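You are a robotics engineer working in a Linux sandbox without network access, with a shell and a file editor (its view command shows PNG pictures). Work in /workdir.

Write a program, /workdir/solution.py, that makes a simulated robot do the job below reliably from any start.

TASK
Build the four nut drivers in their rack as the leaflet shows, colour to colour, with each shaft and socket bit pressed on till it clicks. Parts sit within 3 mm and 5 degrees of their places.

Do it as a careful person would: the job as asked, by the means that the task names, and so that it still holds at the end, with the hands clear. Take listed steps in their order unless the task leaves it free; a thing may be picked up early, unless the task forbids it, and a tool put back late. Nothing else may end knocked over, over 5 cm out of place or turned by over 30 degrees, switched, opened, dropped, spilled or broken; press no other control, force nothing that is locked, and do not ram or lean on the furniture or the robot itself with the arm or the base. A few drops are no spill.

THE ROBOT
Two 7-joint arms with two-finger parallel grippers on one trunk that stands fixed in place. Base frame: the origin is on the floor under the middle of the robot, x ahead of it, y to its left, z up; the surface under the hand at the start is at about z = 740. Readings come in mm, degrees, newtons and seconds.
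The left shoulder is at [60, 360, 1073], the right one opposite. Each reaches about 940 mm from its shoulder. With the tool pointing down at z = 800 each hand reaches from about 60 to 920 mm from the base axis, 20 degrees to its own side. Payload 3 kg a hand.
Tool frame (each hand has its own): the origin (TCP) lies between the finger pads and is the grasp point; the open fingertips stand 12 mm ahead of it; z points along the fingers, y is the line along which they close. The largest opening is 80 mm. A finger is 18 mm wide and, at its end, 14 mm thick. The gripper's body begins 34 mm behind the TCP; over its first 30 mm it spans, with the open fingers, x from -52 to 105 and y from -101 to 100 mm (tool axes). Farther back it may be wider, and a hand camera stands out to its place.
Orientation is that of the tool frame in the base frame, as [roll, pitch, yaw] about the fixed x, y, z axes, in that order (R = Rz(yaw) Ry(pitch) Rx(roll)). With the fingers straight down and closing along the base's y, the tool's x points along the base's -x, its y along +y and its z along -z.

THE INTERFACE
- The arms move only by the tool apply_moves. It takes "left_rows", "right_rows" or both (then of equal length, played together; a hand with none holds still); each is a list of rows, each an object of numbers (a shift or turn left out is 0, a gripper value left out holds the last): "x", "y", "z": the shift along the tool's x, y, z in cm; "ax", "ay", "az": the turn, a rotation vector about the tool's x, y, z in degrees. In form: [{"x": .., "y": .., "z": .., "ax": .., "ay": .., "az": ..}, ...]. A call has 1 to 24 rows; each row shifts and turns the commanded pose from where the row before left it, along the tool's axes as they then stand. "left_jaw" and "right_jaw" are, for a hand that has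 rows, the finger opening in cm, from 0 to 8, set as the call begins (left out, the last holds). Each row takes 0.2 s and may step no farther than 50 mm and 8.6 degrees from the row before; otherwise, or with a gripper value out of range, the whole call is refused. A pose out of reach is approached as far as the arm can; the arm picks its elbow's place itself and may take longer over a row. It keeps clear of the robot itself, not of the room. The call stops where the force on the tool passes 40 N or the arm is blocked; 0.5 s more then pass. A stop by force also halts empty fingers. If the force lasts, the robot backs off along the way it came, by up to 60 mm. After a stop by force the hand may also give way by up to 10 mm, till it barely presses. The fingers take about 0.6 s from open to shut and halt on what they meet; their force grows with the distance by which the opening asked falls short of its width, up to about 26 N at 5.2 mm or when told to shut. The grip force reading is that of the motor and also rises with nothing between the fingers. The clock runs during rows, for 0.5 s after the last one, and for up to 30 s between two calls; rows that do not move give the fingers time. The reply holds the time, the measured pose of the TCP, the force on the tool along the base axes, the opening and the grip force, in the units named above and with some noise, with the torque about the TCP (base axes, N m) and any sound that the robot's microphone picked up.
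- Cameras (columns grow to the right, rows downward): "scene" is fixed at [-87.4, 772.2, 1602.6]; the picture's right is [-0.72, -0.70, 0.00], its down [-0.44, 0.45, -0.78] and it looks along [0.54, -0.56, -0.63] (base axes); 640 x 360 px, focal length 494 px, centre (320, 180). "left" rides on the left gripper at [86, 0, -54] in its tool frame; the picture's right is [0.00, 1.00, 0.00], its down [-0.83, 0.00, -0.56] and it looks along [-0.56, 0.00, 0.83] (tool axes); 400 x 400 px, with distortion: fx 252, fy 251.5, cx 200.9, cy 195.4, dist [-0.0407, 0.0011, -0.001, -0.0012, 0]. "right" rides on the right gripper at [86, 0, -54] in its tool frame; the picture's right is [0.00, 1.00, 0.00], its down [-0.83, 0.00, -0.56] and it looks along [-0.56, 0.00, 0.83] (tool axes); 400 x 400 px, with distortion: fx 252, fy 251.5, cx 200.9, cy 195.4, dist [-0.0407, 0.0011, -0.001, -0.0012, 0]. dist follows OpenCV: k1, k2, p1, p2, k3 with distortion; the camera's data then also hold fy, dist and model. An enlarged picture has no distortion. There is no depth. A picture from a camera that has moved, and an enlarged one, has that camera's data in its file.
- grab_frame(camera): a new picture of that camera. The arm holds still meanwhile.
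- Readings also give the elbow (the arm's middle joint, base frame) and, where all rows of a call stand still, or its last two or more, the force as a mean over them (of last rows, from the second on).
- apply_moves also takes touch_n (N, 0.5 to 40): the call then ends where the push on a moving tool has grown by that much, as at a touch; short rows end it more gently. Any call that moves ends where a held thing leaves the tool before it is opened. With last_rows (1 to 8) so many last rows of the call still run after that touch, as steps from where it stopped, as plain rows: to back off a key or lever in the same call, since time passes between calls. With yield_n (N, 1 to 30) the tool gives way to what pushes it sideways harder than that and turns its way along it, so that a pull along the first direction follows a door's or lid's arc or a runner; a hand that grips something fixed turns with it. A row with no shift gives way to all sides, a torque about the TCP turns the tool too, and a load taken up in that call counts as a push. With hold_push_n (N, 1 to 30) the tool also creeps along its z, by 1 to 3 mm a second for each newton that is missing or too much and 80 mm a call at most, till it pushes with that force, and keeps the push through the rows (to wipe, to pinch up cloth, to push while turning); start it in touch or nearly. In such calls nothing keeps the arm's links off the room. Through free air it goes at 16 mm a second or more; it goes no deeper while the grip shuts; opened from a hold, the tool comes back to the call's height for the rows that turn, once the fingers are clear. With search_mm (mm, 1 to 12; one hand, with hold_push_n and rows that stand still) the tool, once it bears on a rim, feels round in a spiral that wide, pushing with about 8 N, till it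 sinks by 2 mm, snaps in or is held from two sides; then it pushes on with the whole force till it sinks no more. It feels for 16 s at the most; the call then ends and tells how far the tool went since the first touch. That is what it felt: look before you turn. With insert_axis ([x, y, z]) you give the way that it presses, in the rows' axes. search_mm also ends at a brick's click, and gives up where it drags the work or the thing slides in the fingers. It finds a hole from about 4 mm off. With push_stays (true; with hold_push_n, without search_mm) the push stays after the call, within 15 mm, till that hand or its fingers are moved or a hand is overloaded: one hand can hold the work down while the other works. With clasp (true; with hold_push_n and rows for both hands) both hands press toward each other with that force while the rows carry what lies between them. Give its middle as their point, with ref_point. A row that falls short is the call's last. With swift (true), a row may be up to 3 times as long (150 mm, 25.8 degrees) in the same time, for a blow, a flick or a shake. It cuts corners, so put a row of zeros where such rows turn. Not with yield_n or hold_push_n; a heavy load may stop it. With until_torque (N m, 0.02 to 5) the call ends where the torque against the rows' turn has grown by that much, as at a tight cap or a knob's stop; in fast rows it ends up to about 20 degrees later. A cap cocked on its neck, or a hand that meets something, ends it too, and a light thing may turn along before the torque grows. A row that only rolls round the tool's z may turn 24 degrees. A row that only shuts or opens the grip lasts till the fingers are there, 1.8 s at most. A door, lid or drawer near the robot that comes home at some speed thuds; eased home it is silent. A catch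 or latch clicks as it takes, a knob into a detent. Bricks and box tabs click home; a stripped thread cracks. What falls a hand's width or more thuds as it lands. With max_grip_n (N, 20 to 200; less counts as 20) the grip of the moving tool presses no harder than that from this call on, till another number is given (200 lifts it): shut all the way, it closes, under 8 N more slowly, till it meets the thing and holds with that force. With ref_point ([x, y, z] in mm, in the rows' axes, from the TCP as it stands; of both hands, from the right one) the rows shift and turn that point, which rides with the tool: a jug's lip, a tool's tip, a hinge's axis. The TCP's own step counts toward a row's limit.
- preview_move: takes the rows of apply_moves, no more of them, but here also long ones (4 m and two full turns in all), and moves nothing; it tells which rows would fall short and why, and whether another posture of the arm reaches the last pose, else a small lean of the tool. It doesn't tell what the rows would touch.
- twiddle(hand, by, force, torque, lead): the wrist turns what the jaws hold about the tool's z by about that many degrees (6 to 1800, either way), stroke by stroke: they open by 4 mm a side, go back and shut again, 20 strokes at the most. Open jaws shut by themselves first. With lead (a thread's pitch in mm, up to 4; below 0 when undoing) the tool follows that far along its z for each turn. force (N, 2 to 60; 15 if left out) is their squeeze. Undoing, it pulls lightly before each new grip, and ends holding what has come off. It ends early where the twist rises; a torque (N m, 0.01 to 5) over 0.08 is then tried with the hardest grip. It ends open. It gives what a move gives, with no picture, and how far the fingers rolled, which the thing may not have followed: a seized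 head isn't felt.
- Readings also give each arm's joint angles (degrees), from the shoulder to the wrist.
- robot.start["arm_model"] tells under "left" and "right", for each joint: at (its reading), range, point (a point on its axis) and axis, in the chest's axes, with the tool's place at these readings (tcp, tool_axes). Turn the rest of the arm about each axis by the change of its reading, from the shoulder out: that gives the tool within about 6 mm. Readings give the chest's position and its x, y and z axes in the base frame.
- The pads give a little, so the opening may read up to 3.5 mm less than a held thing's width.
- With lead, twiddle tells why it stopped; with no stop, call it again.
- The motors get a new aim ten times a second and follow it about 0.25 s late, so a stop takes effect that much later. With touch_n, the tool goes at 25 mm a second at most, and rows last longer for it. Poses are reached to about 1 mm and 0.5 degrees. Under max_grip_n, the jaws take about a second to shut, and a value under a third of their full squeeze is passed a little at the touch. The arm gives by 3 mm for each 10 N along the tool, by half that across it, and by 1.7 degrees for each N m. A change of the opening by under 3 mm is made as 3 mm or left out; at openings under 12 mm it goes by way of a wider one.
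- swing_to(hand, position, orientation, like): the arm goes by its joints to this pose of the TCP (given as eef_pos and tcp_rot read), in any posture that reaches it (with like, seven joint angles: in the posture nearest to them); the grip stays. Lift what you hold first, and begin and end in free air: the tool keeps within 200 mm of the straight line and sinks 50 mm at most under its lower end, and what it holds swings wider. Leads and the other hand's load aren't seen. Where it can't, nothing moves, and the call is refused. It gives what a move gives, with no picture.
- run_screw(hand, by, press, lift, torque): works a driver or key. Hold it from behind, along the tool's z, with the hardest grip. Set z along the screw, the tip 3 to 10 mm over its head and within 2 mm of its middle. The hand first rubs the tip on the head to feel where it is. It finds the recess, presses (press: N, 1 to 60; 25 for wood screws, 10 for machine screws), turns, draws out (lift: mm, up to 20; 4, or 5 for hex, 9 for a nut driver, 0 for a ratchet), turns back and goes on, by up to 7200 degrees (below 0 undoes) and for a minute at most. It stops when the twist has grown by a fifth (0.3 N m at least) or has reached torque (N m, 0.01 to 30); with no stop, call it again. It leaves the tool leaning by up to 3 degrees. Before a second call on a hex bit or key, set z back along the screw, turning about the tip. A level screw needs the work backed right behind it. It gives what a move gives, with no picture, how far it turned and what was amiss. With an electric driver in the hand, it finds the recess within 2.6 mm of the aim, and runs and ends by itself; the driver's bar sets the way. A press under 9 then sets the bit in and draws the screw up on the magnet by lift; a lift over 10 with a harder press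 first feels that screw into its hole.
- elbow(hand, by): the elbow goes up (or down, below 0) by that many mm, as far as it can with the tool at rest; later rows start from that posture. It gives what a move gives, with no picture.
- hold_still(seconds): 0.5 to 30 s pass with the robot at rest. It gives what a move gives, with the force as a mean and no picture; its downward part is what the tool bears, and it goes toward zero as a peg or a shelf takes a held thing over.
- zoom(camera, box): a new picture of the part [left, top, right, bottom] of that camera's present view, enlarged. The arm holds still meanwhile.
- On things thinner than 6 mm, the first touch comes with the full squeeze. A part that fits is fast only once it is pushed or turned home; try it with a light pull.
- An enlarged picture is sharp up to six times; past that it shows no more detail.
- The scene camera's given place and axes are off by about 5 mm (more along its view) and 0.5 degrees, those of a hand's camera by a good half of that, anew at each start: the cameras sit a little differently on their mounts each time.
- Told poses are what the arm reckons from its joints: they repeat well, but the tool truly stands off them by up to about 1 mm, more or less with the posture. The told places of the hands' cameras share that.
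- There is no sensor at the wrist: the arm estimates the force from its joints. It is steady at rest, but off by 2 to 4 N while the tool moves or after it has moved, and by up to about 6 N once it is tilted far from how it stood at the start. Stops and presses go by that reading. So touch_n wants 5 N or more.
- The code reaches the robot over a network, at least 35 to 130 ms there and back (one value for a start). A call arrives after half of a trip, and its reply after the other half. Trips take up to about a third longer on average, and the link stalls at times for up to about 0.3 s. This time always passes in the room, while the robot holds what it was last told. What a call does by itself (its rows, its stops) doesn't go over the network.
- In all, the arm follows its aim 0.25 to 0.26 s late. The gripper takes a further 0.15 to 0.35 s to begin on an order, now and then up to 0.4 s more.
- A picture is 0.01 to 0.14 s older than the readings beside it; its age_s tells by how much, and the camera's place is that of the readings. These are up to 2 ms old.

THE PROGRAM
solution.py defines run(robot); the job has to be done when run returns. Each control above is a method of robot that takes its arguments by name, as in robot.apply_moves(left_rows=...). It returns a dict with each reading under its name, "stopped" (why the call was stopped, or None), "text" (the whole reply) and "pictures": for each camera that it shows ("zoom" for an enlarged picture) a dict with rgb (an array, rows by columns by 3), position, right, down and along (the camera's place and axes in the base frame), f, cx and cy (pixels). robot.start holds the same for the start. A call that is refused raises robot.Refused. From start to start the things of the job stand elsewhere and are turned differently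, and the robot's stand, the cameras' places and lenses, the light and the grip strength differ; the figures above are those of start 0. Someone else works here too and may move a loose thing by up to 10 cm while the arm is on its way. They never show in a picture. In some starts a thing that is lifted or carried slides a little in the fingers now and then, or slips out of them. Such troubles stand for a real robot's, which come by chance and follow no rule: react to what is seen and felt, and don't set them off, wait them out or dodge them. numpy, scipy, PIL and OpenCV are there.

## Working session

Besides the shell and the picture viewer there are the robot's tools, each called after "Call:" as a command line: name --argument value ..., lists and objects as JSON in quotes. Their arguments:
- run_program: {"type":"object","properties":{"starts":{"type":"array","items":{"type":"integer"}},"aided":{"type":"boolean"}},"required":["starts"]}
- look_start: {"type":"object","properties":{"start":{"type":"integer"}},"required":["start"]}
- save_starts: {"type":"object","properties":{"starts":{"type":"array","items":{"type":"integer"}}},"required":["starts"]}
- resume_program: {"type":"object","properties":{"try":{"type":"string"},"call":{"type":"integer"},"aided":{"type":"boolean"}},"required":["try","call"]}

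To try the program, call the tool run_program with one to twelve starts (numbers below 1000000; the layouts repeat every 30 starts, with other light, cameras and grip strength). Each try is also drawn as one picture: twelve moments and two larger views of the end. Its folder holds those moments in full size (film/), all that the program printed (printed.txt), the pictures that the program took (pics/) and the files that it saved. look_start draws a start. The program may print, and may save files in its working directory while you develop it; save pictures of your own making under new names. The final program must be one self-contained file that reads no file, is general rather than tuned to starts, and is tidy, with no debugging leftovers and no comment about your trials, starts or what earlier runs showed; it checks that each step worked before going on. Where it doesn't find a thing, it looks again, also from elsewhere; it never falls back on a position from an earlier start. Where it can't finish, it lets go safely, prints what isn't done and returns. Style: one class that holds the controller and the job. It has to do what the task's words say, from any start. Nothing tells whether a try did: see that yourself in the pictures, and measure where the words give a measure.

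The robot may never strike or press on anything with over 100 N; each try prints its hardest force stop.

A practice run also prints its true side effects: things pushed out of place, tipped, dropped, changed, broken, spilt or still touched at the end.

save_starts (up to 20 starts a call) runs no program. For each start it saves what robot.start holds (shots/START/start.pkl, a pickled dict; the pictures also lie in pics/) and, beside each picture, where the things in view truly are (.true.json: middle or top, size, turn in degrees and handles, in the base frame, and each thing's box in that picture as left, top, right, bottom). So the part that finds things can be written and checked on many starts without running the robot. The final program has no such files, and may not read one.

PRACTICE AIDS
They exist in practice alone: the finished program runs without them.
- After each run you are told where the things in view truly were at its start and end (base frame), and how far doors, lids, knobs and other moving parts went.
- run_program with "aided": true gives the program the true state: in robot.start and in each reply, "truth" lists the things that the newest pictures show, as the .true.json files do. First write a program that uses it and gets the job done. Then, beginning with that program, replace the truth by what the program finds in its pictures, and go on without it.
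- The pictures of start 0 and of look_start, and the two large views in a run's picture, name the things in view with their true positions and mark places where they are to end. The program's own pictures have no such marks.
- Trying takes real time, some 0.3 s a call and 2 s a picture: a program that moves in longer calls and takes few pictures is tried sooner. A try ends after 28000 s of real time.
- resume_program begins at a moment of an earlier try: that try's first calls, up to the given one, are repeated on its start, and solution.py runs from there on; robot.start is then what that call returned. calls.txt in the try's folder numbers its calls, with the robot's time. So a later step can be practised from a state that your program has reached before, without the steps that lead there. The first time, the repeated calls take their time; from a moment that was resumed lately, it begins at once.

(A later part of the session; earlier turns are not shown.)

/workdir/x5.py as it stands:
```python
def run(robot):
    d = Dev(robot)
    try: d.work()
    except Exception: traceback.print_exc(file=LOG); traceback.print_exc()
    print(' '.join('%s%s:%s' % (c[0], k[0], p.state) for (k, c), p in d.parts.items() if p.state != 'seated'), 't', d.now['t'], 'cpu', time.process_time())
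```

```bash
cd /workdir && wc -l src/*.py dev.py x5.py && cat src/a_geom.py src/b_vision.py
```

```text
  177 src/a_geom.py
  331 src/b_vision.py
   56 src/c_arm.py
  201 src/d_base.py
  128 src/e_room.py
  237 src/f_find.py
  422 src/g_job.py
   57 dev.py
    5 x5.py
 1614 total
"""Builds the four nut drivers in their rack: handles, then shafts, then socket bits.

Lengths are in mm, angles in degrees, forces in N. A pose is a pair (position, rotation matrix), or a stack of such.
A part's own z runs from its base, the end that goes in first (butt, round pin, square hole), to its top.
"""
import itertools
from types import SimpleNamespace

import cv2
import numpy as np
from scipy.optimize import least_squares
from scipy.spatial.transform import Rotation

EX, EY, EZ = np.eye(3)
SIDE = {'left': 1, 'right': -1}
OTHER = {'left': 'right', 'right': 'left'}
COLOURS = ('yellow', 'green', 'red', 'blue')
KINDS = ('handle', 'shaft', 'bit')

# The kit. Places are given from the middle of the board's top, or from the middle of the rack's foot.
TABLE, BOARD_TOP = 740, 749
BOARD = (-120, -315, -9), (120, 315, 0)
STAND = (-94, 38, 0), (-66, 232, 35)
RACK = ((-22, -128, 0), (22, 128, 46)), ((-42, -140, 0), (42, 140, 3))
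PEG_Y = -60, -110, -160, -210
CRADLE_Y = {'red': -275, 'yellow': 210, 'green': -210, 'blue': 275}
STAND_Y = {'red': 160, 'yellow': 60, 'green': 210, 'blue': 110}
HOLE_Y = {'red': 96, 'yellow': 32, 'green': -32, 'blue': -96}
HOLE_RADIUS, HOLE_FLOOR, RACK_TOP = 13.8, 13, 46
HOVER = 45
GIVE = .3
BIT_RADIUS = {'red': 6.1, 'yellow': 6.85, 'green': 7.65, 'blue': 9.1}

# Heights along each kind of part: its length, the middle of its colour, where it is gripped from the top and from the
# side, a stretch whose looks tell its two ends apart, how far it goes in, and its base's height in a finished driver.
SIZES = {'handle': SimpleNamespace(length=92, middle=46, top_grip=81, side_grip=55, mark=(77, 88), depth=33, base=0),
         'shaft': SimpleNamespace(length=96, middle=47, top_grip=64, side_grip=39, mark=(78, 91), depth=32, base=60),
         'bit': SimpleNamespace(length=25, middle=11, top_grip=25, side_grip=1.3, mark=(-1.2, 1.5), depth=8, base=148)}


# ---------------------------------------------------------------- geometry

def unit(v):
    v = np.asarray(v, float)
    return v / np.maximum(np.linalg.norm(v, axis=-1, keepdims=True), 1e-12)


def turn(axis, degrees):
    return Rotation.from_rotvec(unit(axis) * np.asarray(degrees, float)[..., None], degrees=True).as_matrix()


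def rotvec(R):
    return Rotation.from_matrix(R).as_rotvec(degrees=True)


def angle(a, b):
    return np.degrees(np.arccos(np.clip((unit(a) * unit(b)).sum(-1), -1, 1)))


def frame(z, y):
    """The rotation with the given z axis and a y axis as near to y as can be."""
    z = unit(z)
    x = unit(np.cross(y + 1e-6 * np.roll(y, 1, -1), z))
    return np.stack([x, np.cross(z, x), z], -1)


def compose(a, b):
    return a[0] + (a[1] @ b[0][..., None])[..., 0], a[1] @ b[1]


def inverse(a):
    R = a[1].swapaxes(-1, -2)
    return -(R @ a[0][..., None])[..., 0], R


def shifted(pose, by):
    return pose[0] + by, pose[1]


def backed(pose, by):
    """A tool pose drawn back along its fingers."""
    return shifted(pose, -by * pose[1][..., 2])


def apart(a, b, mm=2, degrees=1):
    return np.linalg.norm(a[0] - b[0]) > mm or np.linalg.norm(rotvec(a[1].T @ b[1])) > degrees


def some(poses, which):
    return poses[0][which], poses[1][which]


def best_of(poses, merit):
    """The ten best of a stack of poses, without those whose merit is -inf."""
    return [some(poses, k) for k in np.argsort(-merit)[:10] if np.isfinite(merit[k])]


def to_world(pose, points):
    return np.asarray(points, float) @ pose[1].T + pose[0]


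def to_local(pose, points):
    return (np.asarray(points, float) - pose[0]) @ pose[1]


def circle(n):
    a = np.arange(n) * 2 * np.pi / n
    return np.column_stack([np.cos(a), np.sin(a), np.zeros(n)])


def grid(*values):
    """All combinations of the values, as one flat array for each."""
    return [a.ravel() for a in np.meshgrid(*(np.array(v, float) for v in values), indexing='ij')]


DOWN = frame(-EZ, EY)
ORIGIN = np.zeros(3), np.eye(3)
PARK = {hand: (np.array([400, 560 * side, 1060.]), DOWN) for hand, side in SIDE.items()}


def profile(kind, colour):
    """A part's outline as rows of (height, radius, whether the stretch up to the next row is coloured)."""
    r = BIT_RADIUS[colour]
    handle = [(0, 0, 1), (.02, 11, 1), (2, 13, 1), (69, 13, 1), (74, 11.4, 1), (78, 11.4, 1), (82, 13, 0),
              (90, 13, 1), (91.98, 10.8, 1), (92, 0, 0)]
    shaft = [(0, 0, 0), (.02, 2, 0), (1.5, 3.5, 0), (32, 3.5, 1), (32.02, 5.9, 1), (62, 5.9, 1), (64, 3.8, 0),
             (80, 3.8, 0), (82.5, 5.8, 0), (88, 5.8, 0), (88.02, 3.7, 0), (94, 3.7, 0), (95.98, 2.2, 0), (96, 0, 0)]
    bit = [(0, 0, 0), (.02, r - .7, 0), (.7, r, 0), (3, r, 1), (19, r, 0), (24.3, r, 0), (24.98, r - .7, 0), (25, 0, 0)]
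    driver = handle[:-1] + [(s + 60, q, c) for s, q, c in shaft[4:]]
    return np.array({'handle': handle, 'shaft': shaft, 'bit': bit, 'driver': driver}[kind], float)


def bounds(shape):
    """The box round a turned shape, as a list of one (low corner, high corner)."""
    length, r = shape[:, :2].max(0)
    return [((-r, -r, 0), (r, r, length))]


def gripper_boxes(width):
    """The hand as boxes (low corner, high corner) in the tool frame; the first six are the fingers."""
    w = width / 2
    finger = [((-9, w, -5), (9, w + 14, 12)), ((-10, w + 7, -16), (10, w + 21, -5)), ((-10.5, w + 7, -34), (10.5, w + 27, -16))]
    boxes = [b for lo, hi in finger for b in ((lo, hi), ((lo[0], -hi[1], lo[2]), (hi[0], -lo[1], hi[2])))]
    return np.array(boxes + [((-20, -101, -60), (20, 101, -34)), ((-31, -101, -108), (31, 101, -60)),
                             ((-52, -16, -83), (-20, 16, -47)), ((74, -14, -84), (108, 14, -52)),
                             ((30, -14, -100), (84, 14, -72)), ((-43, -88, -148), (43, 43, -108)),
                             ((-43, -43, -260), (43, 43, -148))], float)


def solids(pose, boxes):
    """Boxes in the frame of a pose as solids in the room: rows of (middle, half sizes, three axes)."""
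    boxes, axes = np.asarray(boxes, float), pose[1].swapaxes(-1, -2)
    middles = boxes.mean(-2) @ axes + pose[0][..., None, :]
    rows = np.empty(middles.shape[:-1] + (5, 3))
    rows[..., 0, :], rows[..., 1, :], rows[..., 2:, :] = middles, np.ptp(boxes, axis=-2) / 2, axes[..., None, :, :]
    return rows


def rods(a, b, radius, before=0, beyond=0):
    """A square rod from each point a to its point b, as sets of one solid."""
    length = np.linalg.norm(b - a, axis=-1)[..., None, None, None]
    return solids((a, frame(b - a, EZ)), [(-radius, -radius, -before), (radius, radius, beyond)] + length * [0 * EZ, EZ])


def clearance(sets, others, enough=40):
    """How far each set of solids stays from the other solids at least; below 0 where they overlap."""
    result = np.full(len(sets), float(enough))
    for other in others:
        outside = np.maximum(abs((sets[..., 0, :] - other[0]) @ other[2:].T) - other[1], 0)
        near = np.nonzero(np.linalg.norm(outside, axis=-1) < np.linalg.norm(sets[..., 1, :], axis=-1) + enough)
        rows = sets[near]
        # Two boxes are as far apart as their shadows on any line; face normals and edge crossings are the lines to try.
        own, its = rows[:, 2:], np.broadcast_to(other[2:], rows[:, 2:].shape)
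        lines = unit(np.concatenate([own, its, np.cross(own[:, :, None], its[:, None]).reshape(-1, 9, 3) + 1e-9], 1))
        gap = (abs(lines @ (rows[:, 0] - other[0])[..., None]) - abs(lines @ own.swapaxes(1, 2)) @ rows[:, 1, :, None])[..., 0]
        np.minimum.at(result, near[0], (gap - abs(lines @ other[2:].T) @ other[1]).max(1))
    return result


# ---------------------------------------------------------------- pictures

def project(view, points):
    local = (points - view.eye) @ view.axes.T
    return view.f * local[..., :2] / np.maximum(local[..., 2:], 1) + view.centre


def rays(view, pixels):
    flat = (np.asarray(pixels, float) - view.centre) / view.f
    return unit(np.concatenate([flat, np.ones_like(flat[..., :1])], -1) @ view.axes)


def in_picture(pixels, rim=3):
    return ((pixels > rim) & (pixels < 399 - rim)).all(-1)


def sample(image, pixels):
    flat = pixels.reshape(len(pixels), -1, 2).astype(np.float32)
    values = cv2.remap(image, flat, None, cv2.INTER_LINEAR, borderMode=cv2.BORDER_REPLICATE)
    return values.reshape(pixels.shape[:-1] + image.shape[2:])


def channel(view, name):
    """How strongly each pixel has one of the four colours or is pale like paper (0 to 1), or how dark it is."""
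    if name not in view.channels:
        r, g, b = cv2.split(cv2.GaussianBlur(view.rgb, (0, 0), .7))
        total = r + g + b + (40 if name == 'red' else 15)
        u, v = (r - g) / total, (b - g) / total
        value = {'red': lambda: np.minimum(u + v - .03, u - .05) / .33,
                 'yellow': lambda: np.minimum(-v - .08 - .25 * u, 3 * u + .15) / .22,
                 'green': lambda: np.minimum(.02 - u, -2 * v) / .27,
                 'blue': lambda: (v - .35 * u + .12) / .3,
                 'pale': lambda: np.minimum(1 - abs(u) / .15, total / 300),
                 'dark': lambda: 1 - np.log(total / 15) / 4}[name]()
        view.channels[name] = 4 * value if name == 'dark' else np.clip(value, 0, 1)
    return view.channels[name]


def tinted(view, colour):
    """Which pixels have a colour. Grey things lie halfway between the wood and blue."""
    return (channel(view, colour) > (.65 if colour == 'blue' else .4)).astype(np.uint8)


def cast(shape, eye, directions):
    """Follows rays from an eye to a turned part (in its own frame): the distance, and whether the spot is coloured."""
    s0, s1, r0 = shape[:-1, 0], shape[1:, 0], shape[:-1, 1]
    slope = (shape[1:, 1] - r0) / (s1 - s0)
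    rise, radius = directions[:, 2:], r0 + slope * (eye[2] - s0)
    a = (directions[:, :2] ** 2).sum(1, keepdims=True) - (slope * rise) ** 2
    b = directions[:, :2] @ eye[:2, None] - slope * rise * radius
    square = b * b - a * (eye[:2] @ eye[:2] - radius ** 2)
    t = (-b + np.sqrt(np.maximum(square, 0)) * np.array([-1, 1])[:, None, None]) / np.where(abs(a) < 1e-12, 1e-12, a)
    height = eye[2] + t * rise
    t = np.where((square > 0) & (height >= s0) & (height <= s1) & (t > 0), t, np.inf).min(0)
    return t.min(1), np.isfinite(t.min(1)) & (shape[t.argmin(1), 2] > 0)


def hidden(view, points):
    """Whether one of the view's screens (the hands, the rack, the stand) stands before each point, or round it."""
    middles, halves, axes = view.screens[:, 0], view.screens[:, 1], view.screens[:, 2:]
    eye = np.einsum('nij,nj->ni', axes, view.eye - middles)
    step = np.einsum('nij,pj->pni', axes, points - view.eye) + 1e-9
    t0, t1 = (-halves - eye) / step, (halves - eye) / step
    enter, leave = np.minimum(t0, t1).max(2), np.maximum(t0, t1).min(2)
    return ((enter < leave) & (enter < 1) & (leave > 0)).any(1)


def turned_outline(shape, eye):
    """Where a turned part's colour ends as seen from the eye: points, normals that point out of the colour,
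    and how far inside that edge is expected to show, since gloss washes the colour out along the flanks."""
    points, tangents, inset = [], [], []
    reach, bearing = np.hypot(eye[0], eye[1]), np.arctan2(eye[1], eye[0])
    for i, (s0, r0, coloured) in enumerate(shape[:-1]):
        if r0 > 0 and (coloured or shape[i - 1, 2]):
            ring = circle(int(5 * r0) + 12)
            points.append(ring * r0 + s0 * EZ)
            tangents.append(np.cross(EZ, ring))
            inset += [0] * len(ring)
        s1, r1 = shape[i + 1, :2]
        slope = (r1 - r0) / (s1 - s0)
        cosine = (r0 + slope * (eye[2] - s0)) / max(reach, 1e-6)
        if coloured and s1 - s0 > 1 and abs(cosine) < 1:
            heights = np.arange(s0 + .5, s1, 1.)[:, None]
            for flank in bearing + np.arccos(cosine) * np.array([-1, 1]):
                out = np.array([np.cos(flank), np.sin(flank), 0])
                points.append(out * (r0 + slope * (heights - s0)) + heights * EZ)
                tangents.append(np.tile(EZ + slope * out, (len(heights), 1)))
                inset += [.025 * r0] * len(heights)
    points = np.vstack(points)
    normals = unit(np.cross(np.vstack(tangents), points - eye))
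    _, coloured = cast(shape, eye, unit(np.vstack([points + .06 * normals, points - .06 * normals]) - eye))
    ahead, behind = coloured.reshape(2, -1)
    keep = ahead != behind
    return points[keep], np.where(behind[:, None], normals, -normals)[keep], np.array(inset)[keep]


def drawn_outline(points, tangents, outward, eye):
    normals = unit(np.cross(tangents, points - eye))
    return points, normals * np.sign((normals * outward).sum(1, keepdims=True)), np.zeros(len(points))


def strokes(lines, eye):
    """The outline of straight edges, each given as (from, to, the direction that leaves the dark side)."""
    lines = np.array(lines, float)
    share = np.linspace(.15, .85, 10)[:, None]
    points = np.vstack([a + (b - a) * share for a, b, _ in lines])
    return drawn_outline(points, np.repeat(lines[:, 1] - lines[:, 0], 10, 0), np.repeat(lines[:, 2], 10, 0), eye)


def outline(thing, view, others=()):
    """The edges that a thing should show in a view: base-frame points and normals, pixels, pixel normals and insets."""
    eye = to_local(thing.pose, view.eye)
    if thing.kind == 'rack':
        ring = np.tile(circle(36), (len(thing.holes), 1))
        middles = np.repeat([(0, y, RACK_TOP) for y in thing.holes], 36, 0)
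        points, normals, inset = drawn_outline(middles + HOLE_RADIUS * ring, np.cross(EZ, ring), ring, eye)
    elif thing.kind == 'lines':
        points, normals, inset = strokes(thing.lines, eye)
    else:
        points, normals, inset = turned_outline(thing.shape, eye)
    points, normals = to_world(thing.pose, points), normals @ thing.pose[1].T
    pixels = project(view, points)
    keep = in_picture(pixels)
    if thing.kind != 'lines':
        keep &= ~hidden(view, points)
    for other in others:
        if other is not thing and other.shape is not None:
            for side in (-1.5, 1.5):
                sight = (points + side * normals - view.eye) @ other.pose[1]
                distance, coloured = cast(other.shape, to_local(other.pose, view.eye), unit(sight))
                keep &= (distance > np.linalg.norm(sight, axis=1)) & ~(coloured & (other.colour == thing.colour))
    return points[keep], normals[keep], pixels[keep], unit(normals[keep] @ view.axes[:2].T), inset[keep]


def scale(view, point):
    """Pixels for each mm at a point."""
    return view.f / max((point - view.eye) @ view.axes[2], 10)


def slide(thing, view, reach, others=(), level=False):
    """Shifts a thing across the line of sight, or on its level, to where its outline lies best on the picture."""
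    points, normals, _, across, inset = outline(thing, view, others)
    if len(points) < 12:
        return np.zeros(3)
    every = len(points) // 90 + 1
    points, across = (points - normals * inset[:, None])[::every], across[::every]
    k, sight = scale(view, points.mean(0)), unit(points.mean(0) - view.eye)
    step = max(1., min(.5 * k, reach * k / 10), reach * k / 30)
    image = cv2.GaussianBlur(channel(view, thing.colour), (0, 0), step / 2)
    ticks = np.arange(-int(reach * k / step), int(reach * k / step) + 1) * step / k
    shifts = np.column_stack(grid(ticks, ticks)) @ frame(sight, view.axes[1]).T[:2]
    cost = .03 * (shifts ** 2).sum(1) / reach ** 2
    if level:
        shifts -= sight * shifts[:, 2:] / sight[2]
    pixels, gap = project(view, points + shifts[:, None]), (step + 1) * across
    merit = np.clip(sample(image, pixels - gap) - sample(image, pixels + gap), -.6, .6).mean(1)
    shift = shifts[(merit - cost).argmax()]
    thing.pose = shifted(thing.pose, shift)
    return shift


def find_edges(view, name, pixels, across, reach):
    """For each pixel, how far along its normal the channel drops most steeply, and by how much."""
    n = int(reach) + 4
    ticks = np.arange(-n, n + 1.)
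    line = pixels[:, None] + ticks[:, None] * across[:, None]
    sideways = across[:, None, ::-1] * (1.5, -1.5)
    values = sum(sample(channel(view, name), line + k * sideways) for k in (-1, 0, 1)) / 3
    kernel = np.array([[.25, .4, .35, 0, -.35, -.4, -.25]], np.float32)
    drop = cv2.filter2D(values, -1, kernel)[:, 3:-3]
    ticks = ticks[3:-3]
    best = (drop * np.exp(-.5 * (ticks / reach) ** 2))[:, 1:-1].argmax(1) + 1
    before, peak, after = (drop[np.arange(len(drop)), best + k] for k in (-1, 0, 1))
    bend = np.minimum(before - 2 * peak + after, -1e-4)
    return ticks[best] + np.clip(.5 * (before - after) / bend, -1, 1), peak


def fit(things, views, others=()):
    """Moves the things, within their doubts, till their outlines lie on the edges in the views.

    Each view may shift as a whole by its own doubt, so that things seen together are placed well relative to each other.
    Sets each thing's pose and, for each view, its match: the share of its outline that was found."""
    n, everything = len(things), list(things) + list(others)
    eyes = [view.eye for view in views]
    gloss = 6 * n + 3 * len(views)
    state = np.zeros(gloss + n * len(views))
    prior = np.eye(len(state))
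    for i, thing in enumerate(things):
        axes, place, lean = thing.doubt
        prior[6 * i:6 * i + 3, 6 * i:6 * i + 3] = axes / np.square(place) @ axes.T
        prior[6 * i + 3:6 * i + 6, 6 * i + 3:6 * i + 6] = axes / np.radians(lean) ** 2 @ axes.T
    prior[6 * n:gloss, 6 * n:gloss] = np.diag(np.repeat([view.doubt ** -2. for view in views], 3))
    starts = [thing.pose for thing in things]
    pivots = [middle(thing) for thing in things]
    for reach in (2, 2, 1.2, .8, .5, .5, .35, .35):
        normal, pull = prior.copy(), -prior @ state
        for (i, thing), (j, view) in itertools.product(enumerate(things), enumerate(views)):
            thing.match = thing.match if j else [0.] * len(views)
            points, normals, pixels, across, inset = outline(thing, view, everything)
            if len(points) < 12:
                thing.match[j] = None
                continue
            k = scale(view, points.mean(0))
            offset, drop = find_edges(view, thing.colour, pixels, across, max(3., reach * k))
            distance = np.linalg.norm(points - view.eye, axis=1)
            miss = (rays(view, pixels + offset[:, None] * across) * normals).sum(1) * distance
            miss += inset * (1 + state[gloss + j * n + i])
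            noise = .06 + .4 / k
            weight = np.clip(drop / .3, 0, 1) ** 2 / (1 + (miss / max(noise, reach / 2.5)) ** 2) ** 2 / (6 * noise ** 2)
            rows = np.zeros((len(points), len(state)))
            rows[:, 6 * i:6 * i + 3] = normals
            rows[:, 6 * i + 3:6 * i + 6] = np.cross(points - pivots[i] - state[6 * i:6 * i + 3], normals)
            rows[:, 6 * n + 3 * j:6 * n + 3 * j + 3] = -normals
            rows[:, gloss + j * n + i] = -inset
            normal += rows.T * weight @ rows
            pull += rows.T @ (weight * miss)
            thing.match[j] = float(np.mean((drop > .1) * np.exp(-.5 * (miss / (2.5 * noise)) ** 2)))
        state += np.linalg.solve(normal, pull)
        for i, thing in enumerate(things):
            R = Rotation.from_rotvec(state[6 * i + 3:6 * i + 6]).as_matrix() @ starts[i][1]
            thing.pose = pivots[i] + state[6 * i:6 * i + 3] - R @ thing.pivot, R
        for j, view in enumerate(views):
            view.eye = eyes[j] + state[6 * n + 3 * j:6 * n + 3 * j + 3]
    for view, eye in zip(views, eyes):
        view.fitted_eye, view.eye = view.eye, eye


def model(kind, colour, pose=None, doubt=None, **more):
    """A thing to fit. Its doubt is (axes, mm along each, degrees about each)."""
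    shape = None if kind in ('rack', 'lines') else profile(kind, colour)
    more.setdefault('pivot', EZ * (SIZES[kind].middle if kind in SIZES else 90 if kind == 'driver' else 0))
    return SimpleNamespace(kind=kind, colour=colour, pose=pose, doubt=doubt, shape=shape, match=[], **more)


def middle(thing):
    return to_world(thing.pose, thing.pivot)


def thickness(part):
    return 2 * part.shape[:, 1].max()


def ends(thing):
    return to_world(thing.pose, np.outer(thing.shape[[0, -1], 0], EZ))


def posed(thing, at, axis):
    """The pose that puts the middle of a part at a point, with its z along the axis."""
    R = frame(axis, np.cross(axis, EZ) + .01 * EY)
    return at - R @ thing.pivot, R


def quality(thing):
    """The mean match over the views that could show a thing."""
    return np.mean([match for match in thing.match if match is not None] or [0.])


def marks_at_top(part, views):
    """How much more a part's surface changes where its top and base differ than it would if it lay the other way round."""
    size, changes = SIZES[part.kind], np.zeros(2)
    heights, ring = np.linspace(*size.mark, 8)[:, None, None], circle(36)
    for view in views:
        facing = ring[ring @ unit(to_local(part.pose, view.eye) - part.pivot) > .45]
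        radius = .9 * np.interp(size.middle * 2 - size.mark[0], *part.shape[:, :2].T)
        strips = [to_world(part.pose, radius * facing + h * EZ) for h in (heights, 2 * size.middle - heights)]
        if len(facing) and all(in_picture(project(view, s)).all() and hidden(view, s.reshape(-1, 3)).mean() < .2 for s in strips):
            light = np.log(cv2.GaussianBlur(view.rgb, (0, 0), .8) + 15)
            changes += [abs(np.diff(sample(light, project(view, s)), axis=0)).mean() for s in strips]
    return (changes[0] - changes[1]) / (changes.sum() + 1e-6)


def lay_out(marks, views, near, spans):
    """The level pose within spans (x, y, yaw) of a point that best puts marks (channel, points, weight) on the views."""
    best = np.array([*near[:2], 0.])
    for spans, steps in ((spans, (7, 7, 3)), ((8, 8, 4), (1.5, 1.5, .5))):
        xs, ys, yaws = (b + step * np.arange(-(span // step), span // step + 1) for b, span, step in zip(best, spans, steps))
        x, y = grid(xs, ys)
        places = np.column_stack([x, y, np.full(len(x), near[2])])[:, None]
        merit = np.zeros((len(yaws), len(x)))
        for (i, yaw), view, (name, points, weight) in itertools.product(enumerate(yaws), views, marks):
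            pixels = project(view, places + np.array(points) @ turn(EZ, yaw).T)
            merit[i] += weight * (sample(channel(view, name), pixels) * in_picture(pixels)).mean(1)
        i, k = np.unravel_index(merit.argmax(), merit.shape)
        best = np.array([x[k], y[k], yaws[i]])
    return (places[k, 0], turn(EZ, yaws[i])), merit.max()


def blobs(view, colour, known):
    """The patches of a colour outside the known solids: each with its line of sight, long axis and angular size."""
    mask = tinted(view, colour)
    signs = np.column_stack(grid(*[(-1, 1)] * 3))
    for solid in known:
        corners = solid[0] + signs * solid[1] @ solid[2:]
        if ((corners - view.eye) @ view.axes[2]).min() > 10:
            cv2.fillConvexPoly(mask, cv2.convexHull(project(view, corners).round().astype(np.int32)), 0)
    gap = int(3 * scale(view, view.eye + 250 * view.axes[2])) | 1
    count, labels = cv2.connectedComponents(cv2.morphologyEx(mask, cv2.MORPH_CLOSE, np.ones((gap, gap), np.uint8)))
    found = []
    for k in range(1, count):
        pixels = np.argwhere(labels == k)[:, ::-1]
        if len(pixels) > 8:
            spread, axes = np.linalg.eigh(np.cov(pixels.T))
            sight = rays(view, pixels.mean(0) + np.outer([0, 1], axes[:, 1]))
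            shrink = (sight[0] @ view.axes[2]) ** 1.5 / view.f
            found.append(SimpleNamespace(eye=view.eye, sight=sight[0], along=unit(sight[1] - sight[0]),
                                         size=np.sqrt(12 * abs(spread)) * shrink))
    return found


def at_height(blob, z):
    return blob.eye + blob.sight * (z - blob.eye[2]) / min(blob.sight[2], -.05)


def crossing(points, directions):
    """The point nearest to some lines."""
    across = np.eye(3) - directions[:, :, None] * directions[:, None]
    return np.linalg.solve(across.sum(0), np.einsum('nij,nj->i', across, points))


def squareness(bit, view, height):
    """How much more the edges on one end face of a bit run like a square's than like a hexagon's."""
    radius = BIT_RADIUS[bit.colour]
    x, y = np.meshgrid(*[np.arange(-radius, radius, .2)] * 2)
    face = sample(channel(view, 'dark'), project(view, to_world(bit.pose, np.stack([x, y, 0 * x + height], -1))))
    along_y, along_x = np.gradient(cv2.GaussianBlur(face, (0, 0), 1.2))
    slopes = (along_x + 1j * along_y)[np.hypot(x, y) < radius - 1.5]
    weight = np.minimum(abs(slopes), np.percentile(abs(slopes), 90)) ** 2 + 1e-12
    square, hexagon = (abs(weight @ np.exp(1j * corners * np.angle(slopes))) for corners in (4, 6))
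    return (square - hexagon) / weight.sum()
```

```bash
cd /workdir && cat src/c_arm.py src/d_base.py src/e_room.py
```

```text
# ---------------------------------------------------------------- arms

def arm_chain(start, hand):
    arm, chest = start['arm_model'][hand], np.array(start['chest position'], float)
    axes = np.array(start['chest axes'], float)
    tool = Rotation.from_matrix((np.array(arm['tool_axes']) @ axes).T).as_matrix()
    joint_axes = unit(np.array(arm['axis']) @ axes)
    return SimpleNamespace(rest=np.radians(arm['at']), limits=np.radians(arm['range']), axes=joint_axes,
                           skews=np.array([np.cross(np.eye(3), a) for a in joint_axes]),
                           points=np.array(arm['point']) @ axes + chest, tool=(np.array(arm['tcp']) @ axes + chest, tool))


def forward(chain, q):
    """Tool positions and rotations, joint points and joint axes for rows of joint angles."""
    R, t, points, axes = np.tile(np.eye(3), (len(q), 1, 1)), np.zeros((len(q), 3)), [], []
    for a, point, axis, K in zip((q - chain.rest).T[..., None, None], chain.points, chain.axes, chain.skews):
        points.append(R @ point + t)
        axes.append(R @ axis)
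        R = R @ (np.eye(3) + np.sin(a) * K + (1 - np.cos(a)) * (K @ K))
        t = points[-1] - R @ point
    return R @ chain.tool[0] + t, R @ chain.tool[1], np.stack(points, 1), np.stack(axes, 1)


def solve(chain, poses, q, rounds=32):
    """Joint angles near q for a stack of poses, and how many degrees they stay off their limits (-1: out of reach)."""
    for k in range(rounds):
        at, R, points, axes = forward(chain, q)
        error = np.hstack([(poses[0] - at) / 300, np.radians(rotvec(poses[1] @ R.swapaxes(1, 2)))])
        J = np.concatenate([np.cross(axes, at[:, None] - points) / 300, axes], 2)
        pull = (chain.rest - q) * (.5 if k < rounds - 8 else 0) * (np.arange(7) < 6)
        left = error - np.einsum('nji,nj->ni', J, pull)
        step = pull + (J @ np.linalg.solve(J.swapaxes(1, 2) @ J + 1e-3 * np.eye(6), left[..., None]))[..., 0]
        step *= np.minimum(1, .4 / np.maximum(1e-9, abs(step).max(1, keepdims=True)))
        q = np.clip(q + step, *chain.limits.T)
    margin = np.degrees(np.minimum(q - chain.limits[:, 0], chain.limits[:, 1] - q)).min(1)
    return q, np.where(np.linalg.norm(error, axis=1) < .003, margin, -1)


def postures(chain, poses):
    """The best posture for each of a stack of poses, and its margin."""
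    n = len(poses[0])
    q = np.tile(chain.rest, (3 * n, 1))
    q[:, 6] = np.tile(chain.limits[6].mean() + np.radians([-105, 0, 105]), n)
    q, margin = solve(chain, some(poses, np.arange(3 * n) // 3), q)
    best = 3 * np.arange(n) + margin.reshape(-1, 3).argmax(1)
    return q[best], margin[best]


def forearms(chain, q):
    """The forearm and wrist in each posture, as sets of solids."""
    _, R, points, axes = forward(chain, q)
    wrist, hinge = points[:, 4], axes[:, 5]
    return np.concatenate([solids((wrist, frame(wrist - points[:, 3], hinge)), [((-60, -65, -450), (60, 130, 35))]),
                           solids((wrist, frame(R[..., 2], hinge)), [((-135, -55, -80), (50, 55, 50))])], 1)


class Setback(Exception):
    """A step did not work out."""


class Builder:
    """Drives the two arms and does the job."""

    def __init__(self, robot):
        self.robot, self.now = robot, dict(robot.start)
        self.aim = {hand: self.pose(hand) for hand in SIDE}
        self.chain = {hand: arm_chain(robot.start, hand) for hand in SIDE}
        self.lens = {}
        for hand in SIDE:
            picture = robot.start['pictures'][hand]
            camera = np.array(picture['position']), np.column_stack([picture[k] for k in ('right', 'down', 'along')])
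            self.lens[hand] = SimpleNamespace(mount=compose(inverse(self.pose(hand)), camera), f=picture['f'],
                                              centre=np.array([picture['cx'], picture['cy']]), trim=ORIGIN)
        self.sounds = ''
        self.board = self.rack = None
        self.clutter = np.zeros((0, 5, 3))
        self.held = {hand: None for hand in SIDE}
        # A part's state is 'unseen', 'loose', 'held' or 'seated'.
        self.parts = {(kind, colour): model(kind, colour, state='unseen', clicked=False, searches=0, trouble='')
                      for kind in KINDS for colour in COLOURS}

    # ------------------------------------------------------------ readings and plain moves

    def pose(self, hand):
        return (np.array(self.now[hand + '_eef_pos'], float),
                Rotation.from_euler('xyz', self.now[hand + '_tcp_rot'], degrees=True).as_matrix())

    def width(self, hand):
        return self.now[hand + '_width']

    def joints(self, hand):
        return np.radians([self.now[hand + '_joint angles']])

    def command(self, hand, control, /, **arguments):
        """One call that moves a hand. Returns why it was stopped, or None; notices a part that has left the fingers."""
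        reply = control(**arguments)
        self.now.update(reply)
        self.sounds += str(reply.get('heard') or '')
        for holder, hold in self.held.items():
            if hold and self.width(holder) < 5:
                self.held[holder], self.aim[hand] = None, self.pose(hand)
                if not self.held[OTHER[holder]]:
                    hold.part.pose, hold.part.state = posed(hold.part, self.pose(holder)[0] * (1, 1, 0) + TABLE * EZ, EX), 'unseen'
                raise Setback('it slipped out of the fingers')
        return reply['stopped']

    def play(self, hand, rows, **options):
        return self.command(hand, self.robot.apply_moves, **{hand + '_rows': rows}, **options)

    def swing(self, hand, goal, q):
        """Goes through rows of joint angles to a pose; by halves, if the way is too wide or tilts a held part too far."""
        p, R = forward(self.chain[hand], q)[:2]
        wide = (np.linalg.norm(p - np.linspace(p[0], p[-1], len(p)), axis=1).max() > 170 or min(p[0, 2], p[-1, 2]) - p[:, 2].min() > 35
                or self.held[hand] and angle(R[1:, :, 2], R[:-1, :, 2]).sum() > 55)
        if not wide:
            try:
                stopped = self.command(hand, self.robot.swing_to, hand=hand, position=goal[0].tolist(), like=np.degrees(q[-1]).tolist(),
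                                       orientation=Rotation.from_matrix(goal[1]).as_euler('xyz', degrees=True).tolist())
            except self.robot.Refused:
                self.log('swing refused', np.degrees(q[0]), np.degrees(q[-1]))
            else:
                self.aim[hand] = self.pose(hand)
                if stopped or apart(self.pose(hand), goal, 5, 3):
                    raise Setback(f'the {hand} hand was stopped: {stopped}')
                self.aim[hand] = goal
                return
        if len(q) < 3:
            raise Setback(f'the {hand} arm finds no way')
        half = len(q) // 2
        self.swing(hand, (p[half], R[half]), q[:half + 1])
        self.swing(hand, goal, q[half:])

    def drive(self, hand, *poses, step=45., pause=0, **options):
        """Moves straight through the poses, step mm a row at most. Returns why it was stopped, or None."""
        rows, path = [], [self.aim[hand]]
        for p, R in list(poses) + [(poses or path)[-1]] * pause:
            p0, R0 = path[-1]
            swing = rotvec(R0.T @ R)
            n = int(max(np.linalg.norm(p - p0) / step, np.linalg.norm(swing) / 8.5)) + 1
            for k in range(1, n + 1):
                shift = path[-1][1].T @ (p - p0) / n / 10
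                rows.append(dict(zip(('x', 'y', 'z', 'ax', 'ay', 'az'), map(float, (*shift, *swing / n)))))
                path.append((p0 + (p - p0) * k / n, R0 @ turn(swing, np.linalg.norm(swing) * k / n)))
        pressing = 'hold_push_n' in options
        for first in range(0, len(rows), 24):
            stopped = self.play(hand, rows[first:first + 24], **options)
            (p, R), (at, Rat) = path[min(first + 24, len(rows))], self.pose(hand)
            short = not pressing and apart((p, R), (at, Rat), 10, 5)
            if stopped or short:
                break
        # The rows count from the commanded pose, which the readings follow only loosely, and the arm gives under a push.
        if stopped:
            self.aim[hand] = at, Rat
        elif pressing or short or np.linalg.norm(at - p) > 3:
            push = -Rat[:, 2] @ self.now[hand + '_contact_force']
            self.aim[hand] = backed((at, Rat), -GIVE * push * (push > 5))
        else:
            gain, twist = .3 + .4 * min(1, np.linalg.norm(p - path[0][0]) / 200), rotvec(R.T @ Rat)
            self.aim[hand] = p + gain * (at - p), R @ turn(twist, .25 * np.linalg.norm(twist))
        return stopped or ('the arm fell short' if short else None)

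    def move(self, hand, *poses, **options):
        """A drive that has to arrive."""
        stopped = self.drive(hand, *poses, **options)
        if stopped:
            raise Setback(f'the {hand} hand was stopped: {stopped}')

    def settle(self, hand, pose, within=.5):
        """Goes to a nearby pose, again and again till the hand reads close to it."""
        for _ in range(5):
            self.move(hand, pose, step=12)
            if np.linalg.norm((self.pose(hand)[0] - pose[0])[:2]) < within:
                return

    def draw_back(self, hand, by):
        self.move(hand, backed(self.aim[hand], min(by, 12)), step=6)
        if by > 12:
            self.move(hand, backed(self.aim[hand], by - 12), step=20)

    def jaws(self, hand, opening):
        if abs(self.width(hand) - opening) > 1.5:
            self.play(hand, [{'x': 0.}], **{hand + '_jaw': float(np.clip(opening, 0, 80)) / 10})

    # ------------------------------------------------------------ cameras

    def view(self, hand, picture):
        rgb, centre = picture['rgb'], np.array([picture['cx'], picture['cy']], float)
        if picture.get('dist') is not None:
            lens, plain = (np.array([[picture['f'], 0, centre[0]], [0, fy, centre[1]], [0, 0, 1]])
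                           for fy in (picture.get('fy', picture['f']), picture['f']))
            rgb = cv2.undistort(rgb, lens, np.array(picture['dist'], float), None, plain)
        grown = np.array([-1, 1])[:, None]
        screens = [solids(self.pose(hand), gripper_boxes(self.width(hand))[:6] + .3 * grown),
                   solids(self.pose(OTHER[hand]), gripper_boxes(self.width(OTHER[hand])) + 1.5 * grown)]
        if self.rack:
            screens += [solids(self.rack, [((-22, -128, 0), (22, 128, RACK_TOP - 2))]), solids(self.board, [STAND])]
        told = np.array(picture['position']), np.column_stack([picture[k] for k in ('right', 'down', 'along')])
        eye, R = compose(compose(self.pose(hand), self.lens[hand].trim), compose(inverse(self.pose(hand)), told))
        return SimpleNamespace(rgb=rgb.astype(np.float32), f=picture['f'], centre=centre, eye=eye, axes=R.T, channels={},
                               doubt=.4, screens=np.concatenate(screens))

    def glance(self, hand):
        return self.view(hand, self.robot.grab_frame(camera=hand)['pictures'][hand])

    def close_up(self, hand, points, rim):
        """An enlarged picture that holds the points with rim mm around them."""
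        lens, points = self.lens[hand], np.atleast_2d(points)
        eye, R = compose(self.pose(hand), lens.mount)
        camera = SimpleNamespace(eye=eye, axes=R.T, f=lens.f, centre=lens.centre)
        pixels = project(camera, points)
        low, high = pixels.min(0), pixels.max(0)
        size = int(np.clip((high - low).max() + 2 * rim * scale(camera, points.mean(0)), 64, 400))
        left, top = np.clip((low + high - size) / 2, 0, 400 - size).astype(int).tolist()
        return self.view(hand, self.robot.zoom(camera=hand, box=[left, top, left + size, top + size])['pictures']['zoom'])

    def calibrate(self, hand):
        """Finds how a camera sits off its told place, by the hand's own black pads and two rack holes seen from both sides."""
        lines = np.array([[(6.4, 9.7, 11.7), (8.7, 9, -5.3), EY], [(8.7, 7.8, -5.4), (-8.5, 7.8, -5.3), EY],
                          [(6.4, 9.6, 11.6), (6.4, 0, 11.6), EZ], [(-8.5, 7.8, -5.2), (-8.5, 0, -5.2), -EZ]])
        lines[:, :2, 1] += self.width(hand) / 2
        sightings, sides = [], [1, -1]
        for yaw in (0, 180):
            self.travel(hand, (to_world(self.rack, (0, 64 * SIDE[hand], 270)), turn(EZ, yaw) @ DOWN))
            pose, doubt = self.pose(hand), (np.eye(3), (4, 4, 4), (.01, .01, .01))
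            for side in sides.copy():
                pad = model('lines', 'dark', pose, doubt, lines=lines * (1, side, 1), pivot=lines[0, 1] * (1, side, 1))
                if self.sight(pad, self.close_up(hand, to_world(pose, pad.lines[:, 0]), 7), 7, pose, sightings):
                    sides.remove(side)
            holes = [model('rack', 'dark', self.rack, doubt, holes=[y], pivot=np.array([0, y, RACK_TOP]))
                     for y in HOLE_Y.values() if y * SIDE[hand] > 0]
            view = self.close_up(hand, [middle(hole) for hole in holes], 30)
            for hole in holes:
                self.sight(hole, view, 12, pose, sightings)

        def misses(x):
            R, rack = turn(x[3:6], np.linalg.norm(x[3:6])), (self.rack[0] + (*x[6:8], 0), turn(EZ, x[8]) @ self.rack[1])
            spots = [thing.pivot if thing.kind == 'lines' else to_local(at, to_world(rack, thing.pivot)) for thing, at, _ in sightings]
            return np.concatenate([np.cross(R @ sight, spot - eye - x[:3]) / (.1 if thing.kind == 'lines' else .3)
                                   for (thing, _, sight), spot in zip(sightings, spots)] + [x / (3, 3, 3, .4, .4, .4, 20, 20, 5)])

        eye = self.lens[hand].mount[0]
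        result = least_squares(misses, np.zeros(9), loss='soft_l1', f_scale=3)
        x = result.x
        self.log('calibrate', hand, x, len(sightings), result.fun)
        R = turn(x[3:6], np.linalg.norm(x[3:6]))
        self.lens[hand].trim = eye + x[:3] - R @ eye, R

    @staticmethod
    def sight(thing, view, reach, pose, sightings):
        """Notes the direction, in the frame of the tool at a pose, in which a thing shows; tells whether it does."""
        slide(thing, view, reach)
        fit([thing], [view])
        if quality(thing) > .5:
            sightings.append((thing, pose, unit(middle(thing) - view.eye) @ pose[1]))
        return quality(thing) > .5

    # ------------------------------------------------------------ the room, and ways through it

    def ground(self):
        table = solids(ORIGIN, [((0, -1500, TABLE - 100), (2000, 1500, TABLE))])
        return np.concatenate([table, solids(self.board, [BOARD])]) if self.board else table

    def seat(self, part):
        """Where the base of a part belongs."""
        return to_world(self.rack, (0, HOLE_Y[part.colour], HOLE_FLOOR + SIZES[part.kind].base))

    def things(self, without=(), finished=False):
        """All that stands on the table, as solids; if finished, as it will stand once the handles and shafts are in."""
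        found = [self.clutter]
        if self.rack:
            pegs = [((-83, y - 3, 0), (-77, y + 3, 6)) for y in PEG_Y]
            ribs = [((x, y - 15, 0), (x + 11, y + 15, 9)) for y in CRADLE_Y.values() for x in (-7, 58)]
            found += [solids(self.board, [STAND] + pegs + ribs), solids(self.rack, RACK)]
        for part in self.parts.values():
            if finished:
                found.append(solids((self.seat(part), self.rack[1]), bounds(part.shape)))
            if part.state != 'held' and part.pose is not None and (part.kind == 'bit' or not finished) and all(part is not other for other in without):
                found.append(solids((part.pose[0], frame(part.pose[1][:, 2], self.board[1][:, 1] / 10 + EZ)), bounds(part.shape)))
        return np.concatenate(found)

    def hand_solids(self, hand, poses, width=None):
        """A hand and what it holds, at one pose or a stack of them."""
        sets = [solids(poses, gripper_boxes(self.width(hand) if width is None else width))]
        if self.held[hand]:
            sets.append(solids(compose(poses, self.held[hand].grip), bounds(self.held[hand].part.shape)))
        return np.concatenate(sets, -3)

    def arm_solids(self, hand):
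        return np.concatenate([self.hand_solids(hand, self.pose(hand)), forearms(self.chain[hand], self.joints(hand))[0]])

    def room(self, hand):
        """Everything that a hand has to stay clear of."""
        return np.concatenate([self.ground(), self.things(), self.arm_solids(OTHER[hand])])

    def ease(self, hand, poses, merit, room, most=60):
        """The merits of poses, less what their postures lack; only the most promising are tried, the rest get -inf."""
        tried = np.argsort(-merit)[:min(most, np.isfinite(merit).sum())]
        result = np.full(len(merit), -np.inf)
        if len(tried):
            q, margin = postures(self.chain[hand], some(poses, tried))
            fine = (margin > 4) & (clearance(forearms(self.chain[hand], q), room, 10) > 3)
            result[tried[fine]] = (merit[tried] - np.maximum(0, 25 - margin) / 4)[fine]
        return result

    def gaps(self, hand, q, room):
        """How far a hand, what it holds and its forearm stay from the room in each posture."""
        chain = self.chain[hand]
        p, R = forward(chain, q)[:2]
        return np.minimum(clearance(self.hand_solids(hand, (p, R)), room), clearance(forearms(chain, q), room) + 8)

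    def exits(self, hand, pose, q, room):
        """The clear straight ways out of a pose, each as (length, pose at its end, posture there)."""
        ways = [-length * pose[1][:, 2] for length in (0, 30, 70, 120, 190)] + [length * EZ for length in (70, 190)]
        ways += [np.array([-110, 0, 120]), 120 * (EZ - pose[1][:, 2])]
        ways = np.unique(np.round(ways), axis=0)
        p = pose[0] + (ways[:, None] * np.linspace(0, 1, 12)[:, None]).reshape(-1, 3)
        q, margin = solve(self.chain[hand], (p, np.tile(pose[1], (len(p), 1, 1))), np.tile(q, (len(p), 1)), 8)
        gaps = np.where(margin > 0, self.gaps(hand, q, room), -99).reshape(-1, 12)
        return [(np.linalg.norm(way), shifted(pose, way), end) for way, gap, end in zip(ways, gaps, q[11::12])
                if not way.any() or gap[1:].min() > min(gap[0], 5) - 1]

    def route(self, hand, goal):
        """The shortest clear way to a pose: straight out, a swing of the joints, straight in. Returns the swing's ends and postures."""
        chain, room, best = self.chain[hand], self.room(hand), (-np.inf,)
        pairs = itertools.product(self.exits(hand, self.aim[hand], self.joints(hand), room),
                                  self.exits(hand, goal, postures(chain, some(goal, None))[0], room))
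        for (_, a, qa), (_, b, qb) in sorted(pairs, key=lambda pair: pair[0][0] + pair[1][0]):
            q = np.linspace(qa, qb, int(np.degrees(abs(qb - qa)).sum() / 5) + 2)
            best = max(best, (self.gaps(hand, q, room).min(), a, b, q), key=lambda way: way[0])
            if best[0] > 25:
                break
        return best[1:] if best[0] > 8 else None

    def travel(self, hand, *goals):
        """Goes to the first of the poses that has a clear way, and returns it."""
        for goal in goals:
            if not apart(self.pose(hand), goal):
                return goal
            way = self.route(hand, goal)
            if way:
                if apart(self.aim[hand], way[0]):
                    self.move(hand, way[0])
                self.swing(hand, *way[1:])
                if apart(way[1], goal):
                    self.move(hand, goal)
                return goal
        raise Setback(f'the {hand} hand has no clear way')

    def park(self, hand):
        self.travel(hand, PARK[hand])

    def parked(self, hand):
        """A parked arm, as solids."""
        q = postures(self.chain[hand], some(PARK[hand], None))[0]
        return np.concatenate([solids(PARK[hand], gripper_boxes(80)), forearms(self.chain[hand], q)[0]])

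    def vantage(self, hand, target, elevations, distances, liking, pitches=(0,), room=None):
        """The best tool poses for looking at a target; liking rates the lines of sight.

        The first elevation, distance and pitch of the tool are liked best."""
        room, mount = self.room(hand) if room is None else room, self.lens[hand].mount
        heading, elevation, distance, pitch = grid(range(0, 360, 15), elevations, distances, pitches)
        sight, R = (turn(EZ, heading) @ turn(EY, elevation))[..., 0], turn(EZ, heading) @ turn(EY, -pitch) @ DOWN
        eye = target - sight * distance[:, None]
        poses = eye - R @ mount[0], R
        gaps = clearance(self.hand_solids(hand, poses, 80), room)
        in_sight = clearance(rods(eye, target - 25 * sight, 1), np.concatenate([self.things(), self.arm_solids(OTHER[hand])]), 12)
        merit = (liking(sight) + gaps / 10 + np.clip(in_sight, -4, 12) / 1.5 - abs(distance - distances[0]) / 25
                 - abs(elevation - elevations[0]) / 8 - abs(pitch - pitches[0]) / 8)
        return best_of(poses, self.ease(hand, poses, np.where(gaps > 18, merit, -np.inf), room, 150))

    def look_at(self, target, distance, liking=lambda sight: 6 * sight[:, 0], hand=None, elevations=(62, 54, 70)):
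        """Takes a free hand's camera to where it sees the target from above, and returns that hand."""
        nearer = 'left' if target[1] > 0 else 'right'
        for hand in [hand] if hand else [h for h in (nearer, OTHER[nearer]) if not self.held[h]]:
            if abs(self.pose(OTHER[hand])[0][1] - target[1]) < 330:
                self.park(OTHER[hand])
            poses = self.vantage(hand, target, elevations, distance + np.array([0, 50, 110]), liking)
            if poses:
                self.travel(hand, *poses)
                self.jaws(hand, 80)
                return hand
        raise Setback('there is no place to look from')
```

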